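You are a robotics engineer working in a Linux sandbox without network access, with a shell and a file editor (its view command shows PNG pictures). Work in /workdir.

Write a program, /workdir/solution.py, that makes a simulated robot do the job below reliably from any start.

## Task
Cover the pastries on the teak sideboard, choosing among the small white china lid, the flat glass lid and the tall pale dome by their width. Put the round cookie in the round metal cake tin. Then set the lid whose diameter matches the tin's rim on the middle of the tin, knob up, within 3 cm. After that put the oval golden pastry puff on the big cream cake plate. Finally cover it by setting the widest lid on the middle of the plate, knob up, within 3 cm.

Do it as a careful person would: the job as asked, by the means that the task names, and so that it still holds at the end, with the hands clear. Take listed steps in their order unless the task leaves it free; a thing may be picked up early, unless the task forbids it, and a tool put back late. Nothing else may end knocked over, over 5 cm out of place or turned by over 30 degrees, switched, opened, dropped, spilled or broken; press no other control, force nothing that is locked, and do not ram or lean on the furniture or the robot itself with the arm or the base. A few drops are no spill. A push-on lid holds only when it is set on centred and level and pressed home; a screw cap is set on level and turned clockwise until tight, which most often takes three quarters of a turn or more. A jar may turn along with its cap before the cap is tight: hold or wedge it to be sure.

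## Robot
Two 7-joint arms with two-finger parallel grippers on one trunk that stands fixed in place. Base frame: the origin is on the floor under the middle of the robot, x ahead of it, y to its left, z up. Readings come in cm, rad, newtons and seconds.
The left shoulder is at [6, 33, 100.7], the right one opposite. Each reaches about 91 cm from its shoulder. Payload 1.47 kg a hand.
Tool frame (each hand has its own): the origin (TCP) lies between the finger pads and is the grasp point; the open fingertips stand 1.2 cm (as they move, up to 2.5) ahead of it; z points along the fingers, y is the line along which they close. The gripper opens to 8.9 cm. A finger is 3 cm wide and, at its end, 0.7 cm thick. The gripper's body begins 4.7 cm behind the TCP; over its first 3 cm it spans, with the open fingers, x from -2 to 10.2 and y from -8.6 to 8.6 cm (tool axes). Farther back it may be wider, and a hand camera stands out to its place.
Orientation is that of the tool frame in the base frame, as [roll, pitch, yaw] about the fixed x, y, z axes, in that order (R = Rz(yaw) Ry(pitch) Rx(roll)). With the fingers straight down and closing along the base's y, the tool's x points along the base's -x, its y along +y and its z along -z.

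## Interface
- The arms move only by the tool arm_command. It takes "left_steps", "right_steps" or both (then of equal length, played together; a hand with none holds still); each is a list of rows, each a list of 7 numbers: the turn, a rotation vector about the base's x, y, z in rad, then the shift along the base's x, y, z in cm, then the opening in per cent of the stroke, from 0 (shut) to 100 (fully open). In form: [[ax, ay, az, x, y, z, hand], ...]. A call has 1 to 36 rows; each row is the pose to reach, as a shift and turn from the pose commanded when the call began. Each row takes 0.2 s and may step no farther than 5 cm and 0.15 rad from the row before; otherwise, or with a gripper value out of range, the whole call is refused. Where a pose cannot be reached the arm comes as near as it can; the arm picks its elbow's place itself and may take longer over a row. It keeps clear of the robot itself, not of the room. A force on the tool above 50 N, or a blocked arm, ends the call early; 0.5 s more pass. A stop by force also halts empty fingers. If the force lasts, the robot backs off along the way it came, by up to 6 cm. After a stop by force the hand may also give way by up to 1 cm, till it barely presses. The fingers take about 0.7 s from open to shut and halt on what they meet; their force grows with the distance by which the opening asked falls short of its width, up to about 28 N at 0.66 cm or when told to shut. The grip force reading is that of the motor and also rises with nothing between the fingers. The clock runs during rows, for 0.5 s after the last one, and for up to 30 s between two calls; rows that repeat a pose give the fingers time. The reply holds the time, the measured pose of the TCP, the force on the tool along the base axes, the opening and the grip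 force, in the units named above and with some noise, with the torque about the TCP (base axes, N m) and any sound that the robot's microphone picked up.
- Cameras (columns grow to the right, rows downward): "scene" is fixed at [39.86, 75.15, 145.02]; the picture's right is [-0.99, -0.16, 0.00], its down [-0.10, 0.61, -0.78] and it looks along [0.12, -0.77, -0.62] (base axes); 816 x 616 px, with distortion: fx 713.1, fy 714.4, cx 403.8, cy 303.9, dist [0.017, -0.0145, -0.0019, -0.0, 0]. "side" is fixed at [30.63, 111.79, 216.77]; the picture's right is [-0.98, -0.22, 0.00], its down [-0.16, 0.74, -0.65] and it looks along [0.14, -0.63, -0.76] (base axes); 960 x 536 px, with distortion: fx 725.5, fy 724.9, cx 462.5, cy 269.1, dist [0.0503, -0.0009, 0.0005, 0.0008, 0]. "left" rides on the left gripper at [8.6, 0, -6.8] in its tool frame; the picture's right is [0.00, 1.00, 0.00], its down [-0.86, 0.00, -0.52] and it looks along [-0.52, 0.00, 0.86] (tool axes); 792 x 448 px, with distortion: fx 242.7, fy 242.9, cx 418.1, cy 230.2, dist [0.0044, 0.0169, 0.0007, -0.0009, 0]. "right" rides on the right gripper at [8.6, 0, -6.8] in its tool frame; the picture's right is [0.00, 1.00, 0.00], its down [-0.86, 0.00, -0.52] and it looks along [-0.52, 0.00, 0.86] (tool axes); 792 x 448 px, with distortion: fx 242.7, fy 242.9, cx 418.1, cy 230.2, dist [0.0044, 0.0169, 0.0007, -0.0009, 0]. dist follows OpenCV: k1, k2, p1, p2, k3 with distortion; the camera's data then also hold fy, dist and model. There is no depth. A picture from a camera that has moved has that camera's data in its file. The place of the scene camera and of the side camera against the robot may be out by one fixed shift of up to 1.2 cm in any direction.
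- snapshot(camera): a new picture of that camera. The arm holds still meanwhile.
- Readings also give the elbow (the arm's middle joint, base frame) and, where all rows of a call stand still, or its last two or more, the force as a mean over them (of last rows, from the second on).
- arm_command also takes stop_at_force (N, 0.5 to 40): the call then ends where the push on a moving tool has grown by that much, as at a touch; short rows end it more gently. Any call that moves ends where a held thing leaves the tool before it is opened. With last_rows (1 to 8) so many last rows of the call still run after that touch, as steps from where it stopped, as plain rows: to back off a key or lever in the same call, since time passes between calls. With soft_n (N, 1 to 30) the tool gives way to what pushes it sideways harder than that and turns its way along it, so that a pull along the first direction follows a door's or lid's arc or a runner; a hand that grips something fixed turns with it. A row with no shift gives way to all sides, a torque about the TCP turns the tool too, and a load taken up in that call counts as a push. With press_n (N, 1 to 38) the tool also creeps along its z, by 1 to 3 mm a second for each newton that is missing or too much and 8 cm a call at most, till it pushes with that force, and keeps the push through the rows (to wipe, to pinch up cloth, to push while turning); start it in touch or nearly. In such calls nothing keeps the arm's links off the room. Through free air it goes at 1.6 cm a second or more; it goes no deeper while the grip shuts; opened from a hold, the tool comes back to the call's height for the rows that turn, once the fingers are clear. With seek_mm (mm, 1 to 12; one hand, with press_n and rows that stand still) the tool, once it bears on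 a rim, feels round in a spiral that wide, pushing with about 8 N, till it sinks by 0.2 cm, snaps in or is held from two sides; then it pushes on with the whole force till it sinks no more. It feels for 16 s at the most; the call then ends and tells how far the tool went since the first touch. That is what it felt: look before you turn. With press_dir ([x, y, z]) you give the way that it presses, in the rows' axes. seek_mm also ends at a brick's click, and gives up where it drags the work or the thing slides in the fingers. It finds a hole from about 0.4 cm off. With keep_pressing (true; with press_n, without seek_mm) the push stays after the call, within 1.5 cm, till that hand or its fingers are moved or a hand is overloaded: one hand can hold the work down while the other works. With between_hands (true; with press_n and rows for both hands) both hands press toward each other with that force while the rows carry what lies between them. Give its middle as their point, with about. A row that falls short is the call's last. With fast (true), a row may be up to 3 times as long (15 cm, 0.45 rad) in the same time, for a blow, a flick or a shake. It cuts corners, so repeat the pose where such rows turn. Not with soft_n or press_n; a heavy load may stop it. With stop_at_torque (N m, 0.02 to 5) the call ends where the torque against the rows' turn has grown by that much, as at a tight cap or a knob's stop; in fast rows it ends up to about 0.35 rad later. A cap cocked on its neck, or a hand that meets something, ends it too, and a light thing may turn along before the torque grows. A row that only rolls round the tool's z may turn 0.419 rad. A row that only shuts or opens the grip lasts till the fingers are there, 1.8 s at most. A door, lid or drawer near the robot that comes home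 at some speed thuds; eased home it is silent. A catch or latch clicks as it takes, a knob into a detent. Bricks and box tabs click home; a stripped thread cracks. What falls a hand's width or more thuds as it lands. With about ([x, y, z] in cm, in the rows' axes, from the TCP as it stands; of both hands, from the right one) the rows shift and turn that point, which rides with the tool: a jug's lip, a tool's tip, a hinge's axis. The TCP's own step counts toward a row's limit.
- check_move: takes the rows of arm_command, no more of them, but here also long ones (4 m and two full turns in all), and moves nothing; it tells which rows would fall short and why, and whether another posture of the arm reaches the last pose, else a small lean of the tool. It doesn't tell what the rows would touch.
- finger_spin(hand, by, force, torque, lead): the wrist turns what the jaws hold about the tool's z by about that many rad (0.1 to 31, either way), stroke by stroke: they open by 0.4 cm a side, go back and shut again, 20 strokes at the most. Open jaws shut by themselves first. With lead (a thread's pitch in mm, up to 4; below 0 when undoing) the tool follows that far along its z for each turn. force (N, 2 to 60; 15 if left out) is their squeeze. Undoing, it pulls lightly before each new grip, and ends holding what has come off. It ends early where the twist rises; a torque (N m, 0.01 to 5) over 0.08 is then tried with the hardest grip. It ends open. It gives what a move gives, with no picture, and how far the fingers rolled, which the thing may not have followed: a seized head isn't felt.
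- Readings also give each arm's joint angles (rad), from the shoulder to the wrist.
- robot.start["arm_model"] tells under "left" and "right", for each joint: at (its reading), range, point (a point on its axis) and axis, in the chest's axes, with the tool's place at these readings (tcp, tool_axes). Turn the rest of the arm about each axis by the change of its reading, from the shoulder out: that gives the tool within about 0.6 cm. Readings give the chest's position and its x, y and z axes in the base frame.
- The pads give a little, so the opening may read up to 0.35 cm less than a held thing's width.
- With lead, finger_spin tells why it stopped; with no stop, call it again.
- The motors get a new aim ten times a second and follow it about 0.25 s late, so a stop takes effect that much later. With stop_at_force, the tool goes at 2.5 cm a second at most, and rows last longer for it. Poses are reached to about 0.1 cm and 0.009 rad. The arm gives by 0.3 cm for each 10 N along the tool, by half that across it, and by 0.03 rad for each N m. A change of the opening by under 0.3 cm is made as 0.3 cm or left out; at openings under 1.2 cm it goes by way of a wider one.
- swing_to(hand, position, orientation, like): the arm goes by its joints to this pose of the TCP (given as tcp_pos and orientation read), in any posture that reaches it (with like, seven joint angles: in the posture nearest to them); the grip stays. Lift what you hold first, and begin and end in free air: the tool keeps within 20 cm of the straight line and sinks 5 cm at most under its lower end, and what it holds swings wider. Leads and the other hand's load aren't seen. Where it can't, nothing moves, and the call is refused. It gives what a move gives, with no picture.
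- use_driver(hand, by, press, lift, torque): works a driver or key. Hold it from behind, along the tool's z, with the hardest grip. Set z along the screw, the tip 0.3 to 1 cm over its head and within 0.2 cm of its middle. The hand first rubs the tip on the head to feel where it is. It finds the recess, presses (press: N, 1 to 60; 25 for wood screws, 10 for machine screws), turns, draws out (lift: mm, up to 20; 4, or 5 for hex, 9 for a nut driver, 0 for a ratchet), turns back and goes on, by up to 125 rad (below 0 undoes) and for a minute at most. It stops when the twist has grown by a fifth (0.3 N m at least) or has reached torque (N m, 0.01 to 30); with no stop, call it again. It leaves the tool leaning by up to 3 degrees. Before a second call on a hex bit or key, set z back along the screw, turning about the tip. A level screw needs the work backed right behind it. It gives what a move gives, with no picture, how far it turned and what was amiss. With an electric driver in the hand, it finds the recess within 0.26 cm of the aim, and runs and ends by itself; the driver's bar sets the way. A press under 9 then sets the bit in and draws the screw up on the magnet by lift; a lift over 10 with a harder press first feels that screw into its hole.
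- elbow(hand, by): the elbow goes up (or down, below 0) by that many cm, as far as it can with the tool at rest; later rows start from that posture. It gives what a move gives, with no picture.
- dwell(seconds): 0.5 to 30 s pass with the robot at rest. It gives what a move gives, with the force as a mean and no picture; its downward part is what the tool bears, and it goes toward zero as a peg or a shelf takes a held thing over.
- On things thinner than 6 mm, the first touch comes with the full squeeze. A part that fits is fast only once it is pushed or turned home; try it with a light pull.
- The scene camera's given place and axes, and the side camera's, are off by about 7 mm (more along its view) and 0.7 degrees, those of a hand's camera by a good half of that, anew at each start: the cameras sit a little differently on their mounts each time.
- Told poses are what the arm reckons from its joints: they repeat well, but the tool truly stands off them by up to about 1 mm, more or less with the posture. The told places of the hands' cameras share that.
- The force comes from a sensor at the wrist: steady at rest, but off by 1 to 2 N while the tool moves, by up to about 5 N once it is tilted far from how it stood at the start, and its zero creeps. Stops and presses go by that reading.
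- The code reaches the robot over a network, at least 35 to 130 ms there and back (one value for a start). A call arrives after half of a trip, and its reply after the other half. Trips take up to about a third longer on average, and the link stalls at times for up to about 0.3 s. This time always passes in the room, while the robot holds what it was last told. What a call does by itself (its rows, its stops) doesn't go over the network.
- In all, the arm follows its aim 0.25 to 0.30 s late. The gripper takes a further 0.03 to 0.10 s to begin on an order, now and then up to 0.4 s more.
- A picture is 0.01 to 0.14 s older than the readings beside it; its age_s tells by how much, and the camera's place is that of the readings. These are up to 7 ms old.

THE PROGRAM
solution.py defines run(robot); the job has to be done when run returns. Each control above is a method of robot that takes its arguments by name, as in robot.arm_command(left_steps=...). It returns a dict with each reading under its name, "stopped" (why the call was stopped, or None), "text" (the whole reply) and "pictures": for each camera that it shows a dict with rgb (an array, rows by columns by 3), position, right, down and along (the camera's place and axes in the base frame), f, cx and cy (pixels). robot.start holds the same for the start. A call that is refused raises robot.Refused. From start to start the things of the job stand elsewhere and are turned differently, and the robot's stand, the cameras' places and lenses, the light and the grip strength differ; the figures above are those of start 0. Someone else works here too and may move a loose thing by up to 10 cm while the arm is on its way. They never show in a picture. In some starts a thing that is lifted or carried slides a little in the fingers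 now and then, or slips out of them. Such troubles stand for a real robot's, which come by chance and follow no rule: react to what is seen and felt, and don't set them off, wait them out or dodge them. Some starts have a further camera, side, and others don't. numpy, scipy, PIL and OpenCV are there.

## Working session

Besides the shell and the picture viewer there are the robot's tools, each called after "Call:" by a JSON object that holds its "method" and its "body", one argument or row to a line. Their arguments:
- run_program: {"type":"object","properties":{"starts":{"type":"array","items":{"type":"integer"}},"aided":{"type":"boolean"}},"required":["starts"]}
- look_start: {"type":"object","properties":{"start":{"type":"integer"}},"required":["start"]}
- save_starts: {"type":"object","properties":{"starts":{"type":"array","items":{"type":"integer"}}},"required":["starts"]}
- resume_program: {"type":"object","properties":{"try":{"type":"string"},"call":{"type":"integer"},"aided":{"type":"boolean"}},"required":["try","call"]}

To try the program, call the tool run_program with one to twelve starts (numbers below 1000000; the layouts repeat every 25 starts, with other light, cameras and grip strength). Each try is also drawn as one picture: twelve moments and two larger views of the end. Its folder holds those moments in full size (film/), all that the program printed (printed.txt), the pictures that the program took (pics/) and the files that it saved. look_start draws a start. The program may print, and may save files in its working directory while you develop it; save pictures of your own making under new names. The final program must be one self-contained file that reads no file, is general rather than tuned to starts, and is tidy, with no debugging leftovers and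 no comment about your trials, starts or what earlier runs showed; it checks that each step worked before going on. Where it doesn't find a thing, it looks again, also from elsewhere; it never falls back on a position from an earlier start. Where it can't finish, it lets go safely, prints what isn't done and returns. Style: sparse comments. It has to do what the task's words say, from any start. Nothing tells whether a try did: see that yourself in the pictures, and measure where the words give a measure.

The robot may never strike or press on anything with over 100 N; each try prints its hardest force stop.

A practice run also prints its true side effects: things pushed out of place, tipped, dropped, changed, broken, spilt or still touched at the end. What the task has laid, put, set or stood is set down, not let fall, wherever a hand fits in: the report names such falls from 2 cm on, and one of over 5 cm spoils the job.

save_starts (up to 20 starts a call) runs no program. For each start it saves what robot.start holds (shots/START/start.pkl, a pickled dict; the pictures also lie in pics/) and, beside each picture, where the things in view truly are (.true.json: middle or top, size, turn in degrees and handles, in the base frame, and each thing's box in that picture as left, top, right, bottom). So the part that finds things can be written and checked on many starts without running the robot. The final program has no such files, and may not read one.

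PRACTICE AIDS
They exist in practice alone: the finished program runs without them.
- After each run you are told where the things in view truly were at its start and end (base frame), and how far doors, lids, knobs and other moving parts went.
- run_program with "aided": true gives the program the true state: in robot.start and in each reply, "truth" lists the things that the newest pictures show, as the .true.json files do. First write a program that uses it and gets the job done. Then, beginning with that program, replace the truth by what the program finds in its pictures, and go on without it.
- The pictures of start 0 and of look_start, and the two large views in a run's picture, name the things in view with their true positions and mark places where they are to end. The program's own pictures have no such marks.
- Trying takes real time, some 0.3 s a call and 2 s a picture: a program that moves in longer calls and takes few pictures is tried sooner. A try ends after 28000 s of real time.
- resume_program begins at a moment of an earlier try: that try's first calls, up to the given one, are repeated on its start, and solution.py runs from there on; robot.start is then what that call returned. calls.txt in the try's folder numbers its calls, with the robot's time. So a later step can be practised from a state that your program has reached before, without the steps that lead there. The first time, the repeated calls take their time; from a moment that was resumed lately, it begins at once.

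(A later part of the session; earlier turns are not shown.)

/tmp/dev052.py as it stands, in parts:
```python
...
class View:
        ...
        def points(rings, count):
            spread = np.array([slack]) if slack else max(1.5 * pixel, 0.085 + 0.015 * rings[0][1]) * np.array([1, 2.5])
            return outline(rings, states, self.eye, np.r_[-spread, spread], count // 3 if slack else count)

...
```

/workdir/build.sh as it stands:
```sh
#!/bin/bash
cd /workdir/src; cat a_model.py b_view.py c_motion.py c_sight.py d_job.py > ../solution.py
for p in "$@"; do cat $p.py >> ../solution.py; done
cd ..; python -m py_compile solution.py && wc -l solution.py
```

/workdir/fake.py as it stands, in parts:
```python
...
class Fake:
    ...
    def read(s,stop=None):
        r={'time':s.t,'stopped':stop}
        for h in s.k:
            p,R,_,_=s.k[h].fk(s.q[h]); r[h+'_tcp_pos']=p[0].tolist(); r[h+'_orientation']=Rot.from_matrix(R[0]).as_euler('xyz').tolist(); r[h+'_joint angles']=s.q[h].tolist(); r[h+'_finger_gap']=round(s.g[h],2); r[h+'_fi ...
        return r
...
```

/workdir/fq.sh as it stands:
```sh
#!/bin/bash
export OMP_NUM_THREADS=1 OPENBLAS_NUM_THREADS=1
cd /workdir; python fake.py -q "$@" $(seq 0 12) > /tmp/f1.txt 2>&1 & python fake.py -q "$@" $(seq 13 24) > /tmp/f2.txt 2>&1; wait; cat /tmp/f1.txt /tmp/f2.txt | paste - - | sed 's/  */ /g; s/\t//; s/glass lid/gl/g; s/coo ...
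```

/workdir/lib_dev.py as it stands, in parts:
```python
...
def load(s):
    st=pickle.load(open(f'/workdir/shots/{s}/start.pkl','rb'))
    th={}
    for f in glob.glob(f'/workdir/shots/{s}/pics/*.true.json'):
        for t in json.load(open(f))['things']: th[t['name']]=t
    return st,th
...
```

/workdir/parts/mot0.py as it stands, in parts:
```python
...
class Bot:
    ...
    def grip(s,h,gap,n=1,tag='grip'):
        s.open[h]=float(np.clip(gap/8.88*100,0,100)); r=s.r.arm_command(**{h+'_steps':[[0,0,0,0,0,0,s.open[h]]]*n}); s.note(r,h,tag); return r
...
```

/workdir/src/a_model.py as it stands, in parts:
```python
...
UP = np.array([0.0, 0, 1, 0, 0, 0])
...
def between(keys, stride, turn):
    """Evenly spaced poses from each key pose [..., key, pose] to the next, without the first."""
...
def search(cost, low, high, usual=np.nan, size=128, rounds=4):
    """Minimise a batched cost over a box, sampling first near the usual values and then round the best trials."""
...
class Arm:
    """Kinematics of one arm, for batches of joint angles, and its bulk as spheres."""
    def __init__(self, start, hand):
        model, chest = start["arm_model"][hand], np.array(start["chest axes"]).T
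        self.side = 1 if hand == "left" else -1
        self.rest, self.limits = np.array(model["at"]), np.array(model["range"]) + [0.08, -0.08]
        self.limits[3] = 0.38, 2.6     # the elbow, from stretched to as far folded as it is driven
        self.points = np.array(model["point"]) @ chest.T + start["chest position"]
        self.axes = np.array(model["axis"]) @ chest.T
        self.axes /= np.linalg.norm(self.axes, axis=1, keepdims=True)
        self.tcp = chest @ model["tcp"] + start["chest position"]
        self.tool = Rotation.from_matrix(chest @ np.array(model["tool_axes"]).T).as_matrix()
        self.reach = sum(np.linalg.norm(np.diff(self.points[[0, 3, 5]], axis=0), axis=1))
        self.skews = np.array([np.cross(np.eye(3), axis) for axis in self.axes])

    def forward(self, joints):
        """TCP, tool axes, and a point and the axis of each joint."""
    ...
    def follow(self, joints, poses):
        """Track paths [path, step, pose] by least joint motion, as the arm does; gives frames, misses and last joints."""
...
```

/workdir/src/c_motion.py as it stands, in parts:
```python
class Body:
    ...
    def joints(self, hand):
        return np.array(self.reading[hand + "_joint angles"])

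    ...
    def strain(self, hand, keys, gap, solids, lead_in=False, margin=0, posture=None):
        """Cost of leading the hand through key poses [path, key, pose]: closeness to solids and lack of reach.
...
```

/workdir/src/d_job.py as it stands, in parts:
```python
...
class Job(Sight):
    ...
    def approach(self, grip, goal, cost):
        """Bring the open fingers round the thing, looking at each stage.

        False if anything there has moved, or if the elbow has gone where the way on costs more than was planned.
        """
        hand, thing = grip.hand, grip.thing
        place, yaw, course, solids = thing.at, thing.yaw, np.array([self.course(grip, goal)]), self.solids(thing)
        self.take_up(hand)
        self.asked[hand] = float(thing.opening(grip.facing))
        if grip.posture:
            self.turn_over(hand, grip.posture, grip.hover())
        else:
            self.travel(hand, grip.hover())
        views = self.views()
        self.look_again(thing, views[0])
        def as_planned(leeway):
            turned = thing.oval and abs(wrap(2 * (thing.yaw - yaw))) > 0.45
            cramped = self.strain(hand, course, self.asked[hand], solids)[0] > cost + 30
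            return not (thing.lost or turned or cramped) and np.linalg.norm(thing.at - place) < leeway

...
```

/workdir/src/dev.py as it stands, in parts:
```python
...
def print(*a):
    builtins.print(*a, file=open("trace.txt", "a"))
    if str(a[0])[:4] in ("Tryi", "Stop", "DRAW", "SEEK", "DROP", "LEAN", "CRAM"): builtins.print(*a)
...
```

View /workdir/m.png

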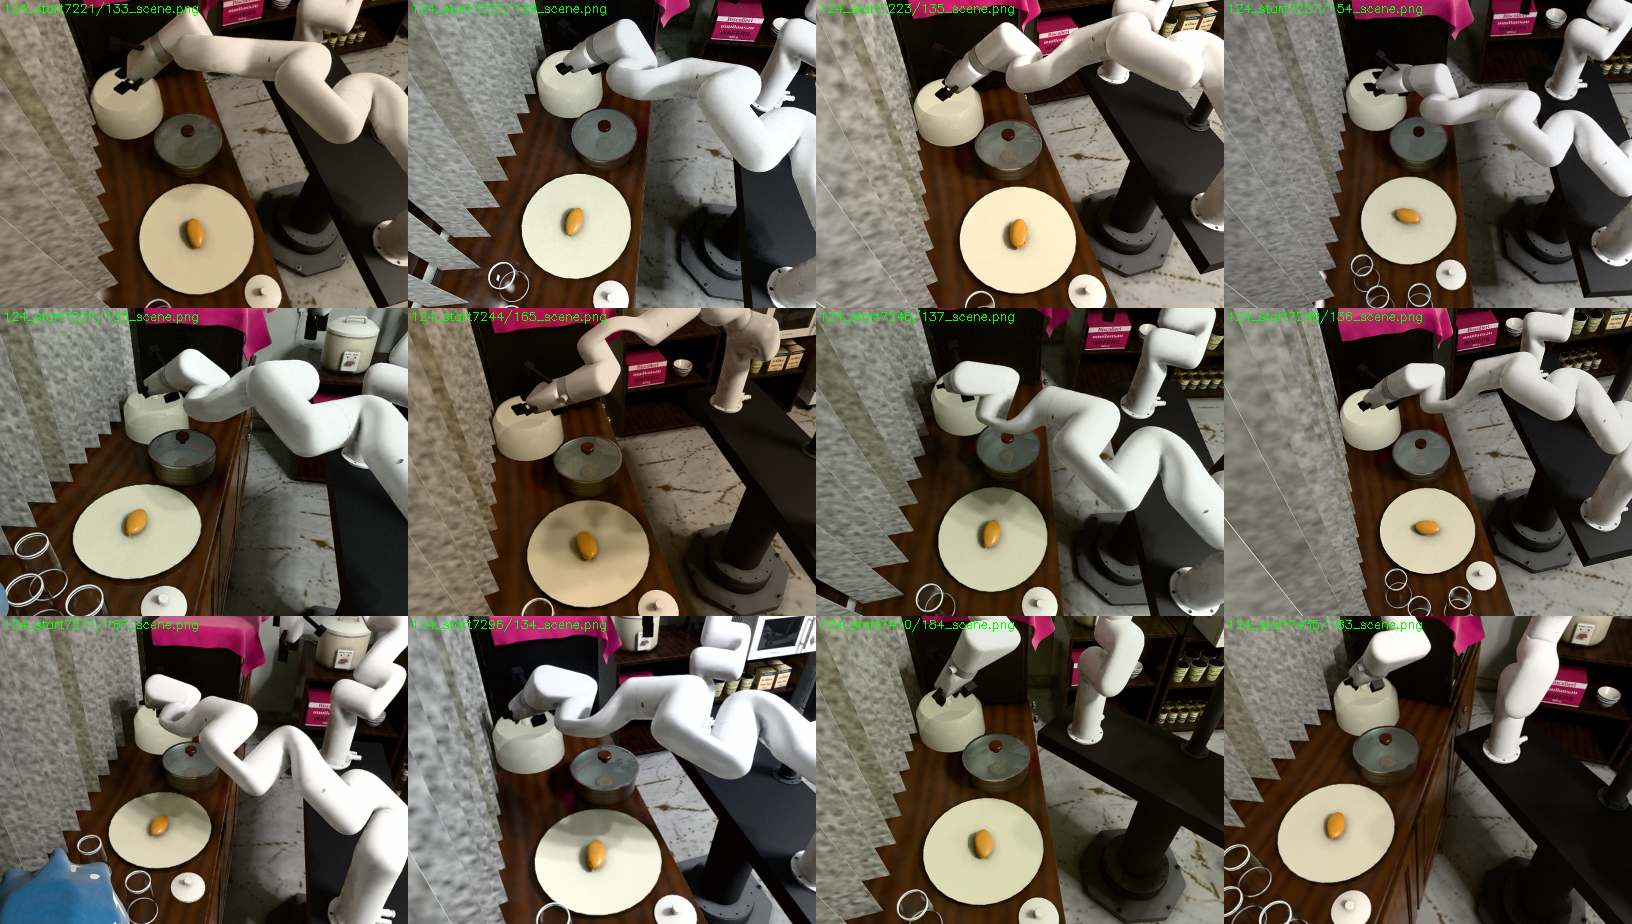

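```bash
cd /workdir; grep -v FIT runs/124_start7227/trace.txt | sed -n '/CHOSE glass lid l57/,/CHOSE puff l48/p' | cut -c1-230; grep "FIT glass" runs/124_start7227/trace.txt | cut -c1-120 | head -24; grep "PLAN glass" runs/124_start7227/trace.txt | head -3 | cut -c1-250
```

```text
CHOSE glass lid l57
#33 59.2 l n17 [81.63 -0.63 96.83] [ 0. 42. 14.] F[0.3, -0.1, -0.3] gap 6.0 0.1N   [ 0.6   1.24 -0.34  0.38 -0.24  1.02  0.89] CLEAR 17.8 s2 b27
CRAMPED 803 of 57
PLAN glass lid left cost 46.7 hd 13 tilt 41 roll 0 swing -11 shy 0.2 short 0.2 aside [ 2.22 -0.46] span 3.5 skew 13 V [-1.  5. -8. 18.] H [-1.  3.  3.  3.  3.  3.  3.  3.  3.  3.] cpu 0.34
PLAN    binds s0:0.2@1/b20 miss 0.1 @ 0 of 20
PLAN glass lid right cost 176.3 hd 34 tilt 62 roll 0 swing 9 shy 0.0 short 0.0 aside [1.48 0.82] span 3.5 skew 34 V [-1.  5. -8. 18.] H [-1.  3.  3.  3.  3.  3.  3.  3.  3.  3.] cpu 0.44
PLAN    binds s0:-0.5@1/b10 s10:-0.5@1/b9 s14:-0.4@1/b18 miss 0.05 @ 5 of 19
PLAN glass lid left cost 51.9 hd 15 tilt 41 roll 0 swing 37 shy 0.6 short 0.1 aside [ 1.5  -1.14] span 3.5 skew 15 V [-1.  5. -8. 18.] H [-1.  3.  3.  3.  3.  3.  3.  3.  3.  3.] cpu 1.33
PLAN    binds s0:0.6@2/b20 miss 0.1 @ 0 of 21
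CHOSE glass lid l47
#40 65.8 l n3 [81.61 -0.54 96.93] [-0. 41. 14.] F[-0.3, -0.3, -0.2] gap 6.0 0.1N   [ 0.59  1.23 -0.32  0.38 -0.22  1.03  0.86] CLEAR 18.3 s2 b27
CRAMPED 4239 of 47
PLAN glass lid left cost 46.8 hd 13 tilt 41 roll 0 swing -11 shy 0.2 short 0.2 aside [ 2.22 -0.46] span 3.5 skew 13 V [-1.  5. -8. 18.] H [-1.  3.  3.  3.  3.  3.  3.  3.  3.  3.] cpu 0.34
PLAN    binds s0:0.2@1/b20 miss 0.1 @ 0 of 20
PLAN glass lid right cost 176.0 hd 34 tilt 62 roll 0 swing 9 shy 0.0 short 0.0 aside [1.48 0.82] span 3.5 skew 34 V [-1.  5. -8. 18.] H [-1.  3.  3.  3.  3.  3.  3.  3.  3.  3.] cpu 0.39
PLAN    binds s0:-0.5@1/b10 s10:-0.5@1/b9 s14:-0.4@1/b18 miss 0.05 @ 5 of 19
PLAN glass lid left cost 128.7 hd -47 tilt 34 roll 0 swing -69 shy 0.5 short 0.3 aside [2.02 0.36] span 3.5 skew -47 V [-1.  5. -8. 18.] H [-1.  3.  3.  3.  3.  3.  3.  3.  3.  3.] cpu 1.17
PLAN    binds s0:-0.3@2/b0 miss 0.11 @ 0 of 21
CHOSE glass lid l47
#47 71.9 l n3 [81.6  -0.55 96.93] [ 0. 41. 14.] F[-0.2, -0.1, -0.1] gap 6.0 0.1N   [ 0.59  1.23 -0.32  0.38 -0.22  1.03  0.86] CLEAR 18.3 s2 b27
CRAMPED 4235 of 47
PLAN glass lid left cost 47.6 hd 13 tilt 41 roll 0 swing -11 shy 0.2 short 0.2 aside [ 2.22 -0.46] span 3.5 skew 13 V [-1.  5. -8. 18.] H [-1.  3.  3.  3.  3.  3.  3.  3.  3.  3.] cpu 0.33
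PLAN    binds s0:0.2@1/b20 miss 0.09 @ 0 of 20
PLAN glass lid right cost 175.8 hd 34 tilt 62 roll 0 swing 9 shy 0.0 short 0.0 aside [1.68 0.84] span 3.5 skew 34 V [-1.  5. -8. 18.] H [-1.  3.  3.  3.  3.  3.  3.  3.  3.  3.] cpu 0.38
PLAN    binds s0:-0.5@1/b10 s10:-0.5@1/b9 s14:-0.4@1/b18 miss 0.04 @ 5 of 19
PLAN glass lid left cost 117.2 hd -47 tilt 33 roll 0 swing -67 shy 0.6 short 0.1 aside [2.03 0.54] span 3.5 skew -47 V [-1.  5. -8. 18.] H [-1.  3.  3.  3.  3.  3.  3.  3.  3.  3.] cpu 1.20
PLAN    binds s0:-0.2@2/b20 miss 0.1 @ 0 of 21
CHOSE glass lid l48
#54 78.6 l n3 [81.53 -0.55 96.83] [-0. 40. 14.] F[-0.1, -0.1, -0.2] gap 6.0 0.0N   [ 0.61  1.19 -0.35  0.46 -0.18  0.99  0.86] CLEAR 18.4 s2 b27
recheck 35 of 48
#58 83.0 l n2 [82.13  0.41 90.93] [-0. 41. 14.] F[-0.1, -0.3, -0.3] gap 6.0 0.1N   [ 0.68  1.16 -0.48  0.73 -0.1   0.78  0.88] CLEAR 18.3 s0 b29
recheck 33 of 48
#60 85.3 l n7 [83.26  0.85 88.4 ] [ 0. 41. 13.] F[0.0, -0.2, -0.2] gap 6.0 0.0N   [ 0.62  1.27 -0.46  0.58 -0.09  0.8   0.87] CLEAR 17.2 s0 b29
#64 87.5 l n1 [83.25  0.81 88.4 ] [ 0. 41. 13.] F[-0.7, 0.1, 0.0] gap 3.48 24.8N   [ 0.62  1.27 -0.46  0.59 -0.09  0.79  0.87] CLEAR 17.2 s0 b29
#65 88.8 l n3 [83.2   0.83 89.37] [-0. 41. 14.] F[0.3, -0.4, -2.8] gap 3.48 24.9N   [ 0.62  1.28 -0.46  0.54 -0.08  0.84  0.87] CLEAR 17.2 s0 b29
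#66 93.1 l n18 [75.25 18.77 93.63] [ 0. 41. 13.] F[0.0, 0.0, -2.2] gap 3.48 25.6N   [ 0.73  0.57 -0.57  1.74 -0.24  0.29  0.77] CLEAR 23.6 s5 b29
#67 96.2 l n11 [63.18 -0.37 96.96] [ 0. 41. 13.] F[-0.4, 0.2, -2.6] gap 3.48 24.4N   [ 1.28  0.48 -0.74  1.76 -0.41  0.58  1.2 ] CLEAR 20.5 s2 b27
#71 97.8 l n2 [63.19 -0.37 96.23] [ 0. 41. 13.] F[0.1, 0.0, -2.7] gap 3.48 24.9N   [ 1.28  0.49 -0.74  1.77 -0.42  0.56  1.21] CLEAR 20.7 s2 b27
#72 99.4 l n3 [63.19 -0.39 95.13] [ 0. 41. 13.] F[-0.3, -0.4, -2.1] gap 3.48 25.3N in row 3 (left hand): the force on the tool changed by as much as was asked; the commanded pose now li  [ 1.27  0.51 -0.74  1.79 -0.42  0.53  1.22]
#73 100.7 l n9 [63.15 -0.39 95.14] [ 0. 41. 13.] F[-0.1, -0.4, -2.0] gap 3.48 24.6N in row 3 (left hand): the force on the tool changed by as much as was asked; the commanded pose now li  [ 1.27  0.5  -0.74  1.79 -0.42  0.53  1.22
#74 101.7 l n1 [63.15 -0.39 95.16] [ 0. 41. 13.] F[-0.4, -0.1, -0.3] gap 5.52 0.0N   [ 1.27  0.5  -0.74  1.79 -0.42  0.54  1.22] CLEAR 20.7 s2 b27
#75 102.9 l n3 [ 59.92  -1.07 103.84] [ 0. 41. 13.] F[-0.2, 0.1, -0.2] gap 5.52 0.0N   [ 1.38  0.32 -0.77  1.75 -0.48  0.75  1.21] CLEAR 21.0 s2 b27
PLAN puff left cost 52.1 hd -72 tilt 39 roll -1 swing 18 shy 0.0 short 0.0 aside [ 0.12 -1.43] span 6.8 skew -86 V [1.1 5.  1.3 7.9] H [ 6.  6. 10. 10. 10. 10.  7.  2.  2.  2.] cpu 0.32
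PLAN    binds s1:1.1@2/b20 miss 0.04 @ 0 of 19
PLAN puff right cost 74.7 hd -72 tilt 42 roll -3 swing 92 shy 0.0 short 0.5 aside [-2.31  2.93] span 6.8 skew -86 V [1.1 5.  1.3 7.9] H [ 6.  6. 10. 10. 10. 10.  7.  2.  2.  2.] cpu 0.36
PLAN    binds miss 0.04 @ 17 of 20
PLAN puff left cost 48.0 hd 118 tilt -25 roll -3 swing 2 shy 0.0 short 0.2 aside [-1.23  3.39] span 6.6 skew -76 V [1.1 5.  1.3 7.9] H [ 6.  6. 10. 10. 10. 10.  7.  2.  2.  2.] cpu 0.94
PLAN    binds s1:1.1@3/b1 miss 0.05 @ 2 of 20
CHOSE puff l48!
   FIT glass lid v4 #0 0.69 (was 0.00) [83.31  0.44 83.  ] yaw 0 lean [0. 0.] moved 0.0  cpu 0.8
   FIT glass lid v1 #4 0.70 (was 0.57) [84.06  0.74 83.  ] yaw 0 lean [0. 0.] moved 0.8  cpu 0.0
   FIT glass lid v3 #8 0.64 (was 0.61) [84.09  0.34 83.  ] yaw 0 lean [0. 0.] moved 0.4  cpu 0.7
   FIT glass lid v3 #16 0.80 (was 0.77) [84.04  0.47 83.  ] yaw 0 lean [0. 0.] moved 0.3  cpu 0.7
   FIT glass lid v3 #32 0.84 (was 0.83) [84.04  0.48 83.  ] yaw 0 lean [0. 0.] moved 0.3  cpu 0.5
   FIT glass lid v1 #36 0.70 (was 0.69) [84.06  1.   83.  ] yaw 0 lean [0. 0.] moved 0.3  cpu 0.0
   FIT glass lid v3 #39 0.77 (was 0.76) [84.06  0.97 83.  ] yaw 0 lean [0. 0.] moved 0.0  cpu 0.5
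   FIT glass lid v1 #39 0.71 (was 0.69) [84.07  0.99 83.  ] yaw 0 lean [0. 0.] moved 0.0  cpu 0.0
   FIT glass lid v1 #43 0.70 (was 0.69) [84.04  1.   83.  ] yaw 0 lean [0. 0.] moved 0.0  cpu 0.0
   FIT glass lid v3 #46 0.77 (was 0.77) [84.06  0.97 83.  ] yaw 0 lean [0. 0.] moved 0.0  cpu 0.5
   FIT glass lid v1 #46 0.71 (was 0.69) [84.05  0.98 83.  ] yaw 0 lean [0. 0.] moved 0.0  cpu 0.0
   FIT glass lid v1 #50 0.70 (was 0.69) [84.04  1.   83.  ] yaw 0 lean [0. 0.] moved 0.0  cpu 0.0
   FIT glass lid v3 #53 0.76 (was 0.75) [84.05  0.97 83.  ] yaw 0 lean [0. 0.] moved 0.0  cpu 0.7
   FIT glass lid v1 #53 0.70 (was 0.69) [84.05  1.   83.  ] yaw 0 lean [0. 0.] moved 0.0  cpu 0.0
   FIT glass lid v1 #57 0.71 (was 0.70) [84.09  0.98 83.  ] yaw 0 lean [0. 0.] moved 0.0  cpu 0.0
   FIT glass lid v1 #59 0.75 (was 0.74) [84.01  0.98 83.  ] yaw 0 lean [0. 0.] moved 0.1  cpu 0.0
   FIT glass lid v1 #63 0.63 (was 0.63) [83.97  0.99 83.  ] yaw 0 lean [0. 0.] moved 0.0  cpu 0.0
   FIT glass lid v3 #78 1.04 (was 1.03) [64.02 -0.25 89.  ] yaw 0 lean [0. 0.] moved 0.8  cpu 0.7
   FIT glass lid v1 #78 0.84 (was 0.83) [64.05 -0.24 89.  ] yaw 0 lean [0. 0.] moved 0.0  cpu 0.0
   FIT glass lid v3 #82 0.70 (was 0.66) [63.92 -0.45 89.  ] yaw 0 lean [0. 0.] moved 0.2  cpu 0.7
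   FIT glass lid v3 #88 0.78 (was 0.73) [63.91 -0.51 89.  ] yaw 0 lean [0. 0.] moved 0.3  cpu 0.5
   FIT glass lid v3 #100 0.63 (was 0.61) [63.96 -0.47 89.  ] yaw 0 lean [0. 0.] moved 0.2  cpu 0.5
   FIT glass lid v3 #104 0.67 (was 0.65) [63.95 -0.46 89.  ] yaw 0 lean [0. 0.] moved 0.2  cpu 0.7
   FIT glass lid v3 #110 0.71 (was 0.65) [63.89 -0.51 89.  ] yaw 0 lean [0. 0.] moved 0.3  cpu 0.3
PLAN glass lid left cost 103.0 hd 18 tilt 46 roll 0 swing -27 shy 0.2 short 0.0 aside [3.01 0.24] span 3.5 skew 18 V [-0.9  5.  -8.  18. ] H [-1.  3.  3.  3.  3.  3.  3.  3.  3.  3.] cpu 0.37
PLAN glass lid right cost 190.7 hd 32 tilt 60 roll 0 swing 1 shy 0.0 short 0.0 aside [-0.41 -0.31] span 3.5 skew 32 V [-0.9  5.  -8.  18. ] H [-1.  3.  3.  3.  3.  3.  3.  3.  3.  3.] cpu 0.36
PLAN glass lid left cost 57.3 hd 14 tilt 42 roll 0 swing -80 shy 0.1 short 0.4 aside [ 2.28 -0.2 ] span 3.5 skew 14 V [-0.9  5.  -8.  18. ] H [-1.  3.  3.  3.  3.  3.  3.  3.  3.  3.] cpu 1.35
```

```bash
cd /workdir; for r in 124_start7410 124_start7435; do grep -v FIT runs/$r/trace.txt | grep -B12 -A14 "did not keep" | cut -c1-220; echo; done
```

```text
#124 176.2 r n5 [ 29.99 -46.18  88.11] [ -1. -16.  68.] F[0.0, 0.4, -0.3] gap 6.24 10.4N   [-2.04 -0.94  1.26  2.45 -2.37 -1.03  0.67] CLEAR 5.9 s2 b27
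#125 181.4 r n22 [ 65.34 -23.31  88.94] [ -1. -17. 162.] F[0.1, 0.0, -0.4] gap 6.24 9.8N   [-2.49 -1.12  1.92  1.01 -2.12 -1.25  0.04] CLEAR 7.8 s3 b39
#129 182.8 r n1 [ 65.3  -23.34  88.53] [ -1. -17. 161.] F[0.2, 0.3, -0.4] gap 6.24 10.0N   [-2.49 -1.13  1.92  1.03 -2.12 -1.24  0.04] CLEAR 7.8 s3 b39
#130 185.3 r n9 [ 65.37 -23.28  87.12] [ -1. -16. 162.] F[0.2, 0.2, -0.5] gap 6.24 9.3N   [-2.48 -1.15  1.93  1.04 -2.11 -1.22  0.03] CLEAR 7.8 s3 b39
#131 188.0 r n21 [ 65.4  -23.3   86.55] [ -1. -16. 162.] F[0.3, 0.2, 0.2] gap 6.24 9.8N in row 11 (right hand): the force on the tool changed by as much as was asked; the commanded pose now   [-2.48 -1.15  1.93  1.04 -2.
#132 189.1 r n1 [ 65.4  -23.3   86.55] [ -1. -16. 162.] F[0.2, 0.3, 0.1] gap 7.2 0.0N   [-2.48 -1.15  1.93  1.04 -2.1  -1.21  0.02] CLEAR 7.8 s3 b39
#133 190.7 r n3 [ 63.94 -22.88  96.33] [ -1. -16. 162.] F[0.0, 0.3, 0.1] gap 7.2 0.0N   [-2.51 -1.07  1.82  0.89 -2.12 -1.42  0.09] CLEAR 7.8 s3 b39
PLAN SWING 0 [-2.5 -1.1  1.8  0.9 -2.1 -1.4  0.1] [-0.3 -0.5  0.5  2.5 -0.5  1.   1.6] 18
#137 194.4 SWING [ 68.16 -14.49 101.58] q [-2.27 -1.04  1.64  1.06 -1.9  -1.18  0.24] dq [-0.   -0.02 -0.04 -0.01  0.05 -0.03 -0.01] F[0.6, 0.6, -0.2] None
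#138 195.6 SWING [ 70.07  -7.4  110.17] q [-2.01 -0.96  1.52  1.24 -1.75 -0.88  0.41] dq [ 0.   -0.01 -0.01  0.01  0.02 -0.01 -0.  ] F[-0.2, 0.5, -0.4] None
#139 196.8 SWING [ 69.38  -3.53 120.76] q [-1.77 -0.91  1.38  1.41 -1.58 -0.61  0.6 ] dq [-0.   -0.01 -0.01 -0.01 -0.   -0.01  0.01] F[-0.1, 1.0, -0.7] None
#140 198.4 SWING [ 66.74  -4.68 130.5 ] q [-1.37 -0.35  1.57  1.62 -1.78  0.13  0.65] dq [ 0.15  0.48  0.33  0.03 -0.38  0.46 -0.11] F[0.2, 0.5, -0.5] None
Trying again: the right arm did not keep to its way
SEEK dome
PLAN SWING 0 [-1.4 -0.4  1.6  1.6 -1.8  0.1  0.6] [-0.3 -0.5  0.5  2.5 -0.5  1.   1.6] 12
#141 199.7 SWING [ 66.2   -9.19 128.57] q [-1.18 -0.39  1.39  1.76 -1.58  0.28  0.81] dq [ 0.   -0.   -0.    0.   -0.01 -0.    0.01] F[0.4, 0.6, -0.4] None
#142 201.6 SWING [ 64.59 -15.   126.08] q [-1.   -0.42  1.22  1.9  -1.36  0.44  0.96] dq [-0. -0.  0.  0. -0.  0.  0.] F[0.4, 0.6, -0.2] None
#143 202.7 SWING [ 61.59 -21.29 122.32] q [-0.83 -0.45  1.05  2.04 -1.15  0.58  1.12] dq [-0.01 -0.    0.01  0.    0.   -0.    0.01] F[0.2, 0.7, -0.3] None
#144 203.9 SWING [ 57.05 -27.28 117.18] q [-0.63 -0.47  0.86  2.18 -0.94  0.74  1.27] dq [ 0.01  0.01 -0.01 -0.   -0.01  0.01  0.  ] F[0.1, 0.5, 0.0] None
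#145 205.1 SWING [ 51.1  -31.92 110.59] q [-0.45 -0.51  0.69  2.32 -0.73  0.89  1.44] dq [ 0.01  0.   -0.    0.   -0.01  0.    0.01] F[0.2, 0.5, 0.1] None
#146 206.9 SWING [ 43.8  -34.35 103.23] q [-0.28 -0.55  0.52  2.46 -0.51  1.04  1.58] dq [-0.01 -0.    0.    0.    0.   -0.   -0.  ] F[0.5, 0.3, 0.0] None
#147 209.4 r n8 [ 40.31 -57.63 106.58] [ -0.  11. -58.] F[0.5, 0.2, -0.1] gap 7.2 0.0N   [-0.31 -0.34 -0.23  2.14 -0.18  1.17  0.54] CLEAR 5.6 s4 b29
PLAN dome right cost 1.6 hd -88 tilt 35 roll 0 swing 25 shy 0.0 short 0.1 aside [-0.57  0.85] span 2.4 skew -88 V [-3.6  3.6 -1.   2.9] H [ 7. 11. 11. 11. 11. 11. 12.  8.  8.  5.] cpu 0.28
CHOSE dome r2
#154 214.2 r n7 [ 40.9  -56.21 105.78] [  0.  35. -88.] F[0.0, 0.4, 0.0] gap 4.8 0.1N   [-0.46 -0.41  0.11  2.32 -0.59  1.06  1.44] CLEAR 7.8 s3 b39
recheck 0 of 2
#158 219.1 r n3 [ 41.51 -59.55  99.48] [ -0.  35. -88.] F[0.1, 0.4, 0.2] gap 4.8 0.1N   [-0.51 -0.29  0.08  2.39 -0.7   0.87  1.52] CLEAR 4.9 s2 b31

#125 171.6 r n5 [ 30.02 -46.17  88.2 ] [ -2. -16.  69.] F[0.4, 0.0, -0.4] gap 6.33 9.4N   [-2.01 -0.93  1.24  2.47 -2.37 -1.02  0.64] CLEAR 5.2 s2 b27
#126 176.7 r n22 [ 65.49 -23.6   88.99] [ -2. -16. 158.] F[0.2, -0.2, -0.6] gap 6.33 9.2N   [-2.51 -1.15  1.89  0.98 -2.09 -1.28  0.1 ] CLEAR 7.8 s3 b39
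#130 178.3 r n2 [ 65.48 -23.65  88.49] [ -2. -16. 158.] F[0.2, 0.1, -0.3] gap 6.33 10.1N   [-2.51 -1.15  1.89  1.   -2.09 -1.27  0.1 ] CLEAR 7.8 s3 b39
#131 180.5 r n8 [ 65.51 -23.68  87.11] [ -2. -16. 158.] F[0.2, 0.0, -0.5] gap 6.33 9.4N   [-2.5  -1.15  1.93  1.02 -2.11 -1.23  0.09] CLEAR 7.8 s3 b39
#132 183.5 r n21 [ 65.55 -23.68  86.47] [ -2. -16. 158.] F[-0.1, 0.3, 0.0] gap 6.33 9.9N in row 12 (right hand): the force on the tool changed by as much as was asked; the commanded pose now   [-2.5  -1.16  1.94  1.03 -2
#133 184.6 r n1 [ 65.55 -23.69  86.47] [ -2. -16. 158.] F[-0.1, 0.1, -0.1] gap 7.28 0.1N   [-2.5  -1.16  1.94  1.03 -2.1  -1.22  0.09] CLEAR 7.8 s3 b39
#134 185.8 r n3 [ 64.14 -23.3   96.25] [ -2. -16. 158.] F[0.1, 0.3, -0.8] gap 7.28 0.0N   [-2.53 -1.08  1.83  0.86 -2.12 -1.43  0.16] CLEAR 7.8 s3 b39
PLAN SWING 0 [-2.5 -1.1  1.8  0.9 -2.1 -1.4  0.2] [-0.3 -0.5  0.6  2.4 -0.5  1.1  1.7] 18
#138 189.2 SWING [ 68.5  -14.6  101.51] q [-2.3  -1.    1.73  1.02 -1.98 -1.14  0.35] dq [-0.01  0.02  0.04 -0.02 -0.04  0.01  0.02] F[0.0, 0.0, -0.5] None
#139 190.3 SWING [ 70.64  -7.42 110.38] q [-2.04 -0.97  1.52  1.2  -1.74 -0.89  0.5 ] dq [-0.   -0.02 -0.03 -0.01  0.03 -0.02  0.  ] F[-0.5, 0.3, -0.1] None
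#140 192.3 SWING [ 70.06  -3.73 120.94] q [-1.79 -0.89  1.41  1.39 -1.59 -0.59  0.67] dq [-0. -0. -0.  0.  0. -0.  0.] F[-0.3, 0.3, -0.2] None
#141 194.0 SWING [ 67.39  -4.7  130.68] q [-1.46 -0.24  1.76  1.61 -1.84  0.24  0.67] dq [ 0.08  0.58  0.49  0.05 -0.42  0.55 -0.16] F[0.0, 0.2, -0.5] None
Trying again: the right arm did not keep to its way
SEEK dome
PLAN SWING 0 [-1.5 -0.2  1.8  1.6 -1.8  0.2  0.7] [-0.3 -0.5  0.6  2.4 -0.5  1.1  1.7] 12
#142 196.1 SWING [ 67.28  -8.92 126.92] q [-1.27 -0.3   1.55  1.75 -1.6   0.37  0.83] dq [-0.   -0.02 -0.01 -0.    0.02 -0.01 -0.01] F[-0.1, 0.1, -0.2] None
#143 197.1 SWING [ 65.65 -14.5  123.25] q [-1.07 -0.33  1.36  1.89 -1.41  0.52  1.01] dq [ 0.  0. -0. -0. -0. -0.  0.] F[-0.1, 0.4, -0.2] None
#144 198.2 SWING [ 62.37 -20.83 119.33] q [-0.87 -0.37  1.15  2.03 -1.2   0.67  1.19] dq [ 0.01  0.01 -0.01  0.   -0.02  0.    0.01] F[0.1, -0.2, -0.3] None
#145 199.2 SWING [ 57.5  -26.84 114.89] q [-0.67 -0.42  0.95  2.17 -0.98  0.81  1.35] dq [ 0.01  0.   -0.01  0.   -0.01 -0.    0.01] F[0.2, 0.4, 0.0] None
#146 200.3 SWING [ 51.13 -31.66 109.28] q [-0.48 -0.46  0.76  2.3  -0.76  0.95  1.52] dq [ 0.01  0.   -0.01  0.   -0.01  0.    0.01] F[0.2, 0.2, -0.3] None
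#147 201.4 SWING [ 43.62 -34.37 102.99] q [-0.3  -0.52  0.57  2.44 -0.54  1.09  1.68] dq [-0. -0.  0.  0.  0. -0. -0.] F[0.3, 0.1, 0.0] None
#148 203.4 r n6 [ 35.18 -51.74 108.55] [ -0.  30. -58.] F[0.2, 0.1, -0.2] gap 7.28 0.0N   [-0.24 -0.82 -0.11  2.52 -0.46  1.06  0.83] CLEAR 5.3 s2 b28
PLAN dome right cost 1.7 hd -88 tilt 43 roll 0 swing 33 shy 0.0 short 0.0 aside [-1.66  0.3 ] span 2.4 skew -88 V [-3.5  3.6 -0.8  2.9] H [ 7. 11. 11. 11. 11. 11. 12.  8.  8.  5.] cpu 0.29
CHOSE dome r2
#155 207.4 r n5 [ 39.8  -56.24 105.17] [  0.  43. -87.] F[0.2, 0.0, 0.0] gap 4.8 0.2N   [-0.52 -0.47  0.21  2.43 -0.73  1.    1.55] CLEAR 7.8 s3 b39
recheck 0 of 2
#159 212.0 r n2 [ 41.82 -59.25  99.3 ] [  0.  43. -88.] F[0.3, 0.3, 0.1] gap 4.8 0.0N   [-0.59 -0.3   0.2   2.44 -0.87  0.84  1.69] CLEAR 5.5 s2 b31
```

```bash
cd /workdir; cat > rc.py <<'E'
import pickle, numpy as np
exec(open('src/a_model.py').read())
np.set_printoptions(precision=2, suppress=True, linewidth=200)
import glob
st=pickle.load(open(sorted(glob.glob('shots/*/start.pkl'))[0],'rb'))
arm=Arm(st,'left'); r=np.radians
q=np.array([0.59,1.23,-0.32,0.38,-0.22,1.03,0.86]); here=np.array([81.61,-0.54,96.93,0,r(41),r(14)])
print(arm.forward(q[None])[0])
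g=np.array([83.26,0.85,88.4,0,r(41),r(13)])
keys=np.array([[here,g,g+1.05*UP,g+[-1,5,2.6,0,0,0],g+[-8,18,5,0,0,0],[63.2,-0.4,97,0,r(41),r(13)]]])
for stride in (9,5,3):
    fr,miss,j=arm.follow(q,between(keys,stride,.5)); print(stride,miss,j)
for x in (83.3,83.6,84,84.3):
    keys[0,1:3,0]=x
    fr,miss,j=arm.follow(q,between(keys,9,.5)); print(x,miss,j)
E
python rc.py
```

```text
[[81.56 -0.63 97.08]]
9 [[ 1.03  0.89  3.84  7.48 11.08 11.81 11.71 10.91]] [[ 0.76  1.16 -0.23  0.38 -0.34  1.55  0.97]]
5 [[ 0.9   1.01  0.89  2.67  3.81  6.29  8.78 11.12 11.64 11.8  11.7  11.36 10.77]] [[ 0.75  1.15 -0.12  0.38 -0.45  1.55  1.  ]]
3 [[ 0.73  1.    1.    0.88  2.65  3.79  5.34  6.85  8.33  9.76 11.13 11.46 11.64 11.71 11.67 11.55 11.32 11.   10.59]] [[ 0.72  1.14  0.02  0.38 -0.59  1.56  1.02]]
83.3 [[ 0.97  0.82  3.84  7.49 11.08 11.81 11.71 10.92]] [[ 0.76  1.16 -0.23  0.38 -0.34  1.55  0.97]]
83.6 [[ 0.02  0.03  3.93  7.5  11.09 11.82 11.72 10.93]] [[ 0.76  1.16 -0.24  0.38 -0.33  1.55  0.97]]
84 [[0.27 0.31 0.73 0.   0.02 0.04 0.01 0.01]] [[ 1.15  0.44 -0.59  1.76 -0.54  0.6   1.28]]
84.3 [[0.14 0.48 0.52 0.74 0.   0.02 0.04 0.01 0.01]] [[ 1.18  0.45 -0.63  1.76 -0.51  0.59  1.26]]
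```

```bash
cd /workdir; cat >> rc.py <<'E'
Q=np.tile(q,(41,1)); Q[:,3]=np.linspace(0.2,0.6,41)
d=np.linalg.norm(arm.forward(Q)[2][:,5]-arm.points[0],axis=1); print(Q[d.argmax(),3], arm.reach, np.c_[Q[:,3],d-arm.reach][::4].T)
for lim in (0.40,0.42,0.45,0.5):
    arm.limits[3,0]=lim
    for x in (83.3,83.6,84,84.3):
        keys[0,1:3,0]=x
        fr,miss,j=arm.follow(q,between(keys,9,.5)); print(lim,x,miss,j)
E
python rc.py | tail -19; grep -h "^#" runs/1[02]*/trace.txt | python -c "
import sys,re,numpy as np
v=[float(m[1].split()[3]) for l in sys.stdin for m in [re.search(r'\[([^\[\]]*)\] CLEAR',l)] if m]
print(np.sort(v)[:40])"
```

```text
84.3 [[0.14 0.48 0.52 0.74 0.   0.02 0.04 0.01 0.01]] [[ 1.18  0.45 -0.63  1.76 -0.51  0.59  1.26]]
0.39999999999999997 64.88232967173442 [[ 0.2   0.24  0.28  0.32  0.36  0.4   0.44  0.48  0.52  0.56  0.6 ]
 [-0.32 -0.21 -0.12 -0.05 -0.01 -0.   -0.01 -0.05 -0.12 -0.21 -0.32]]
0.4 83.3 [[0.22 0.11 0.   0.   0.02 0.03 0.01 0.01]] [[ 1.08  0.42 -0.5   1.75 -0.6   0.62  1.31]]
0.4 83.6 [[0.04 0.08 0.71 0.   0.02 0.03 0.01 0.01]] [[ 1.1   0.42 -0.53  1.76 -0.58  0.61  1.3 ]]
0.4 84 [[0.4  0.41 0.72 0.   0.02 0.03 0.01 0.01]] [[ 1.14  0.43 -0.58  1.76 -0.55  0.61  1.28]]
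0.4 84.3 [[0.24 0.59 0.59 0.71 0.   0.02 0.04 0.01 0.01]] [[ 1.17  0.44 -0.62  1.76 -0.53  0.6   1.27]]
0.42 83.3 [[0.17 0.03 0.02 0.   0.02 0.03 0.01 0.01]] [[ 1.11  0.42 -0.54  1.76 -0.58  0.61  1.3 ]]
0.42 83.6 [[0.01 0.37 0.06 0.   0.02 0.03 0.01 0.01]] [[ 1.11  0.43 -0.54  1.76 -0.58  0.61  1.3 ]]
0.42 84 [[1.19 1.28 0.08 0.   0.02 0.03 0.01 0.01]] [[ 1.13  0.43 -0.56  1.76 -0.56  0.61  1.29]]
0.42 84.3 [[0.82 1.64 1.69 0.08 0.   0.02 0.03 0.01 0.01]] [[ 1.15  0.43 -0.59  1.76 -0.55  0.6   1.28]]
0.45 83.3 [[0.1  0.03 0.02 0.   0.02 0.03 0.01 0.01]] [[ 1.11  0.43 -0.55  1.76 -0.57  0.61  1.3 ]]
0.45 83.6 [[0.19 0.68 0.01 0.   0.02 0.03 0.01 0.01]] [[ 1.12  0.43 -0.55  1.76 -0.57  0.61  1.29]]
0.45 84 [[1.82 1.96 0.01 0.   0.02 0.03 0.01 0.01]] [[ 1.13  0.43 -0.57  1.76 -0.56  0.61  1.29]]
0.45 84.3 [[1.29 3.12 2.57 0.01 0.   0.02 0.03 0.01 0.01]] [[ 1.14  0.43 -0.57  1.76 -0.56  0.61  1.29]]
0.5 83.3 [[0.04 0.01 0.01 0.   0.02 0.03 0.01 0.01]] [[ 1.12  0.43 -0.56  1.76 -0.57  0.61  1.29]]
0.5 83.6 [[0.86 1.28 0.   0.   0.02 0.03 0.01 0.01]] [[ 1.13  0.43 -0.56  1.76 -0.56  0.61  1.29]]
0.5 84 [[2.58 2.77 0.   0.   0.02 0.03 0.01 0.01]] [[ 1.13  0.43 -0.57  1.76 -0.56  0.61  1.29]]
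0.5 84.3 [[1.94 3.62 3.75 0.   0.   0.02 0.03 0.01 0.01]] [[ 1.13  0.43 -0.57  1.76 -0.56  0.61  1.29]]
[0.36 0.38 0.38 0.38 0.38 0.38 0.38 0.46 0.46 0.47 0.52 0.52 0.54 0.55
 0.57 0.58 0.58 0.58 0.58 0.59 0.69 0.69 0.7  0.7  0.72 0.73 0.73 0.73
 0.73 0.74 0.74 0.76 0.76 0.77 0.77 0.77 0.78 0.78 0.79 0.79]
```

```bash
cd /workdir; cat > rc2.py <<'E'
import pickle, numpy as np, glob
exec(open('src/a_model.py').read())
np.set_printoptions(precision=2, suppress=True, linewidth=200)
st=pickle.load(open(sorted(glob.glob('shots/*/start.pkl'))[0],'rb'))
arm=Arm(st,'left'); r=np.radians; rng=np.random.default_rng(0)
def pose(q):
    tcp,tool,_,_=arm.forward(q[None]); x,y=tool[0][:,0],tool[0][:,1]; t=np.arcsin(x[2])
    return np.r_[tcp[0],np.arcsin(-y[2]/np.cos(t)),t,np.arctan2(x[1],x[0])]
cases=[]
for i in range(300):
    q=np.array([0.59,1.23,-0.32,0.38,-0.22,1.03,0.86])+rng.normal(size=7)*[.2,.08,.15,0,.1,.1,.1]; q[3]=rng.uniform(.36,.6)
    q2=q+rng.normal(size=7)*[.03,.03,.05,0,.03,.03,.03]; q2[3]=rng.uniform(.5,.8); q2[5]-=.2
    a,b=pose(q),pose(q2)
    cases.append((q,np.array([[a,b,b+1.05*UP-[.3,0,0,0,0,0],b+[-2,5,2.6,0,0,0],b+[-9,18,5,0,0,0]]])))
for lim in (.38,.39,.4,.405,.41,.42,.44):
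    arm.limits[3,0]=lim
    m=np.array([arm.follow(q,between(k,9,.5))[1].max() for q,k in cases])
    print(lim,[(m>t).sum() for t in (.1,.175,.5,1,3)])
E
python rc2.py
```

```text
0.38 [np.int64(53), np.int64(44), np.int64(34), np.int64(32), np.int64(30)]
0.39 [np.int64(53), np.int64(44), np.int64(33), np.int64(26), np.int64(17)]
0.4 [np.int64(52), np.int64(39), np.int64(12), np.int64(1), np.int64(1)]
0.405 [np.int64(50), np.int64(34), np.int64(7), np.int64(0), np.int64(0)]
0.41 [np.int64(47), np.int64(30), np.int64(5), np.int64(0), np.int64(0)]
0.42 [np.int64(42), np.int64(22), np.int64(0), np.int64(0), np.int64(0)]
0.44 [np.int64(26), np.int64(8), np.int64(0), np.int64(0), np.int64(0)]
```

```bash
cd /workdir; python - <<'E'
p='src/a_model.py'; s=open(p).read()
s=s.replace("self.limits[3] = 0.38, 2.6     # the elbow, from stretched to","self.limits[3] = 0.42, 2.6     # the elbow, from nearly stretched to"); open(p,'w').write(s)
p='src/d_job.py'; s=open(p).read()
s=s.replace('''        hand, thing = grip.hand, grip.thing
        place, yaw, course, solids''','''        hand, thing, joints = grip.hand, grip.thing, self.joints(grip.hand)
        place, yaw, course, solids''')
s=s.replace('''            cramped = self.strain(hand, course, self.asked[hand], solids)[0] > cost + 30
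''','''            cramped = np.abs(self.joints(hand) - joints).max() > 0.2 and self.strain(hand, course, self.asked[hand], solids)[0] > cost + 30
''')
open(p,'w').write(s)
E
awk 'length>135{print FILENAME": "FNR": "length}' src/[a-d]_*.py; ./build.sh; ./fq.sh 2>&1 | sed 's/.*dome tin//; s/.*side [0-9.]* [a-z]* [a-z]* //' | cut -c1-200
```

```text
src/d_job.py: 241: 139
1315 solution.py
 ck l11 | gl l13 | puff l13 | dome l2 |
 ck l25 | gl l15 | puff l12 | dome l1 |
 ck l20 | gl l25 | puff l40! | CLEAR puff 7 | puff l37! | puff l13 | dome l3 |
 ck l11 | gl l13 | puff l26 | dome l2 |
 ck l17 | gl l14 | puff l16 | dome l1 |
 ck l13 | gl l13 | puff l52! | CLEAR puff 7 | puff l49! | puff l11 | dome l1 |
 ck l18 | gl l15 | puff l16 | dome l0 |
 ck l11 | gl l14 | puff l35! | CLEAR puff 6 | puff l35! | puff l12 | dome l2 |
 ck l11 | gl l13 | puff l46! | CLEAR puff 8 | puff l40! | puff l16 | dome l2 |
 ck l13 | gl l13 | puff l26 | dome l1 |
ck r13~ | gl r21 | CRAMPED 60 of 21 | gl r24 | CRAMPED 319 of 24 | gl r33! | CLEAR gl 4 | gl r30 | gl r10 | puff r44~! | CLEAR puff 8 | puff r34~! | puff r40~! | CLEAR puff 1 | dome r2 |
 ck l29 | gl l17 | puff l39! | CLEAR puff 7 | puff l40! | puff l16 | dome l2 |
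 ck l63 | CLEAR ck 6 | ck l35 | ck l10 | gl l14 | puff l12 | dome l1 |
 ck l17 | gl l15 | puff l16 | dome l2 |
 ck l11 | gl l13 | puff l15 | dome l2 |
 ck l49 | CLEAR ck 5 | ck l33 | ck l10 | gl l14 | puff l26! | CLEAR puff 5 | puff l20! | puff l10 | dome l3 |
 ck l25 | gl l14 | puff l18 | dome l2 |
 ck l11 | gl l13 | puff l38! | CLEAR puff 7 | puff l33! | puff l12 | dome l2 |
 ck l11 | gl l13 | puff l26! | CLEAR puff 7 | puff l33! | puff l8 | dome l2 |
 ck l66 | CLEAR ck 5 | ck l34 | ck l27 | gl l40 | puff l26 | dome r12 |
 ck l22 | gl l13 | puff l17 | dome l2 |
 ck l26 | gl l14 | puff l55! | CLEAR puff 9 | puff l44! | puff l14 | dome l1 |
 ck l10 | gl l13 | puff l38! | CLEAR puff 9 | puff l43! | puff l8 | dome l2 |
 ck l10 | gl l13 | puff l57! | CLEAR puff 9 | puff l62! | puff l10 | dome l1 |
 ck l21 | gl l13 | puff l15 | dome l0 |
```

```bash
cd /workdir; python - <<'E'
p='src/d_job.py'; s=open(p).read()
s=s.replace('''            cramped = np.abs(self.joints(hand) - joints).max() > 0.2 and self.strain(hand, course, self.asked[hand], solids)[0] > cost + 30
''','''            elsewhere = np.abs(self.joints(hand) - joints).max() > 0.2
            cramped = elsewhere and self.strain(hand, course, self.asked[hand], solids)[0] > cost + 30
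''')
open(p,'w').write(s)
E
awk 'length>135{print FILENAME": "FNR": "length}' src/[a-d]_*.py; ./build.sh; cp -r src bak/src_125; cp solution.py bak/solution_125.py; grep -n "print\|open(" solution.py
```

```text
1316 solution.py
1276:                print(f"Trying again: {trouble}")
1316:        print(f"Stopped: {trouble}. Not done: {'; '.join(job.undone)}.")
```

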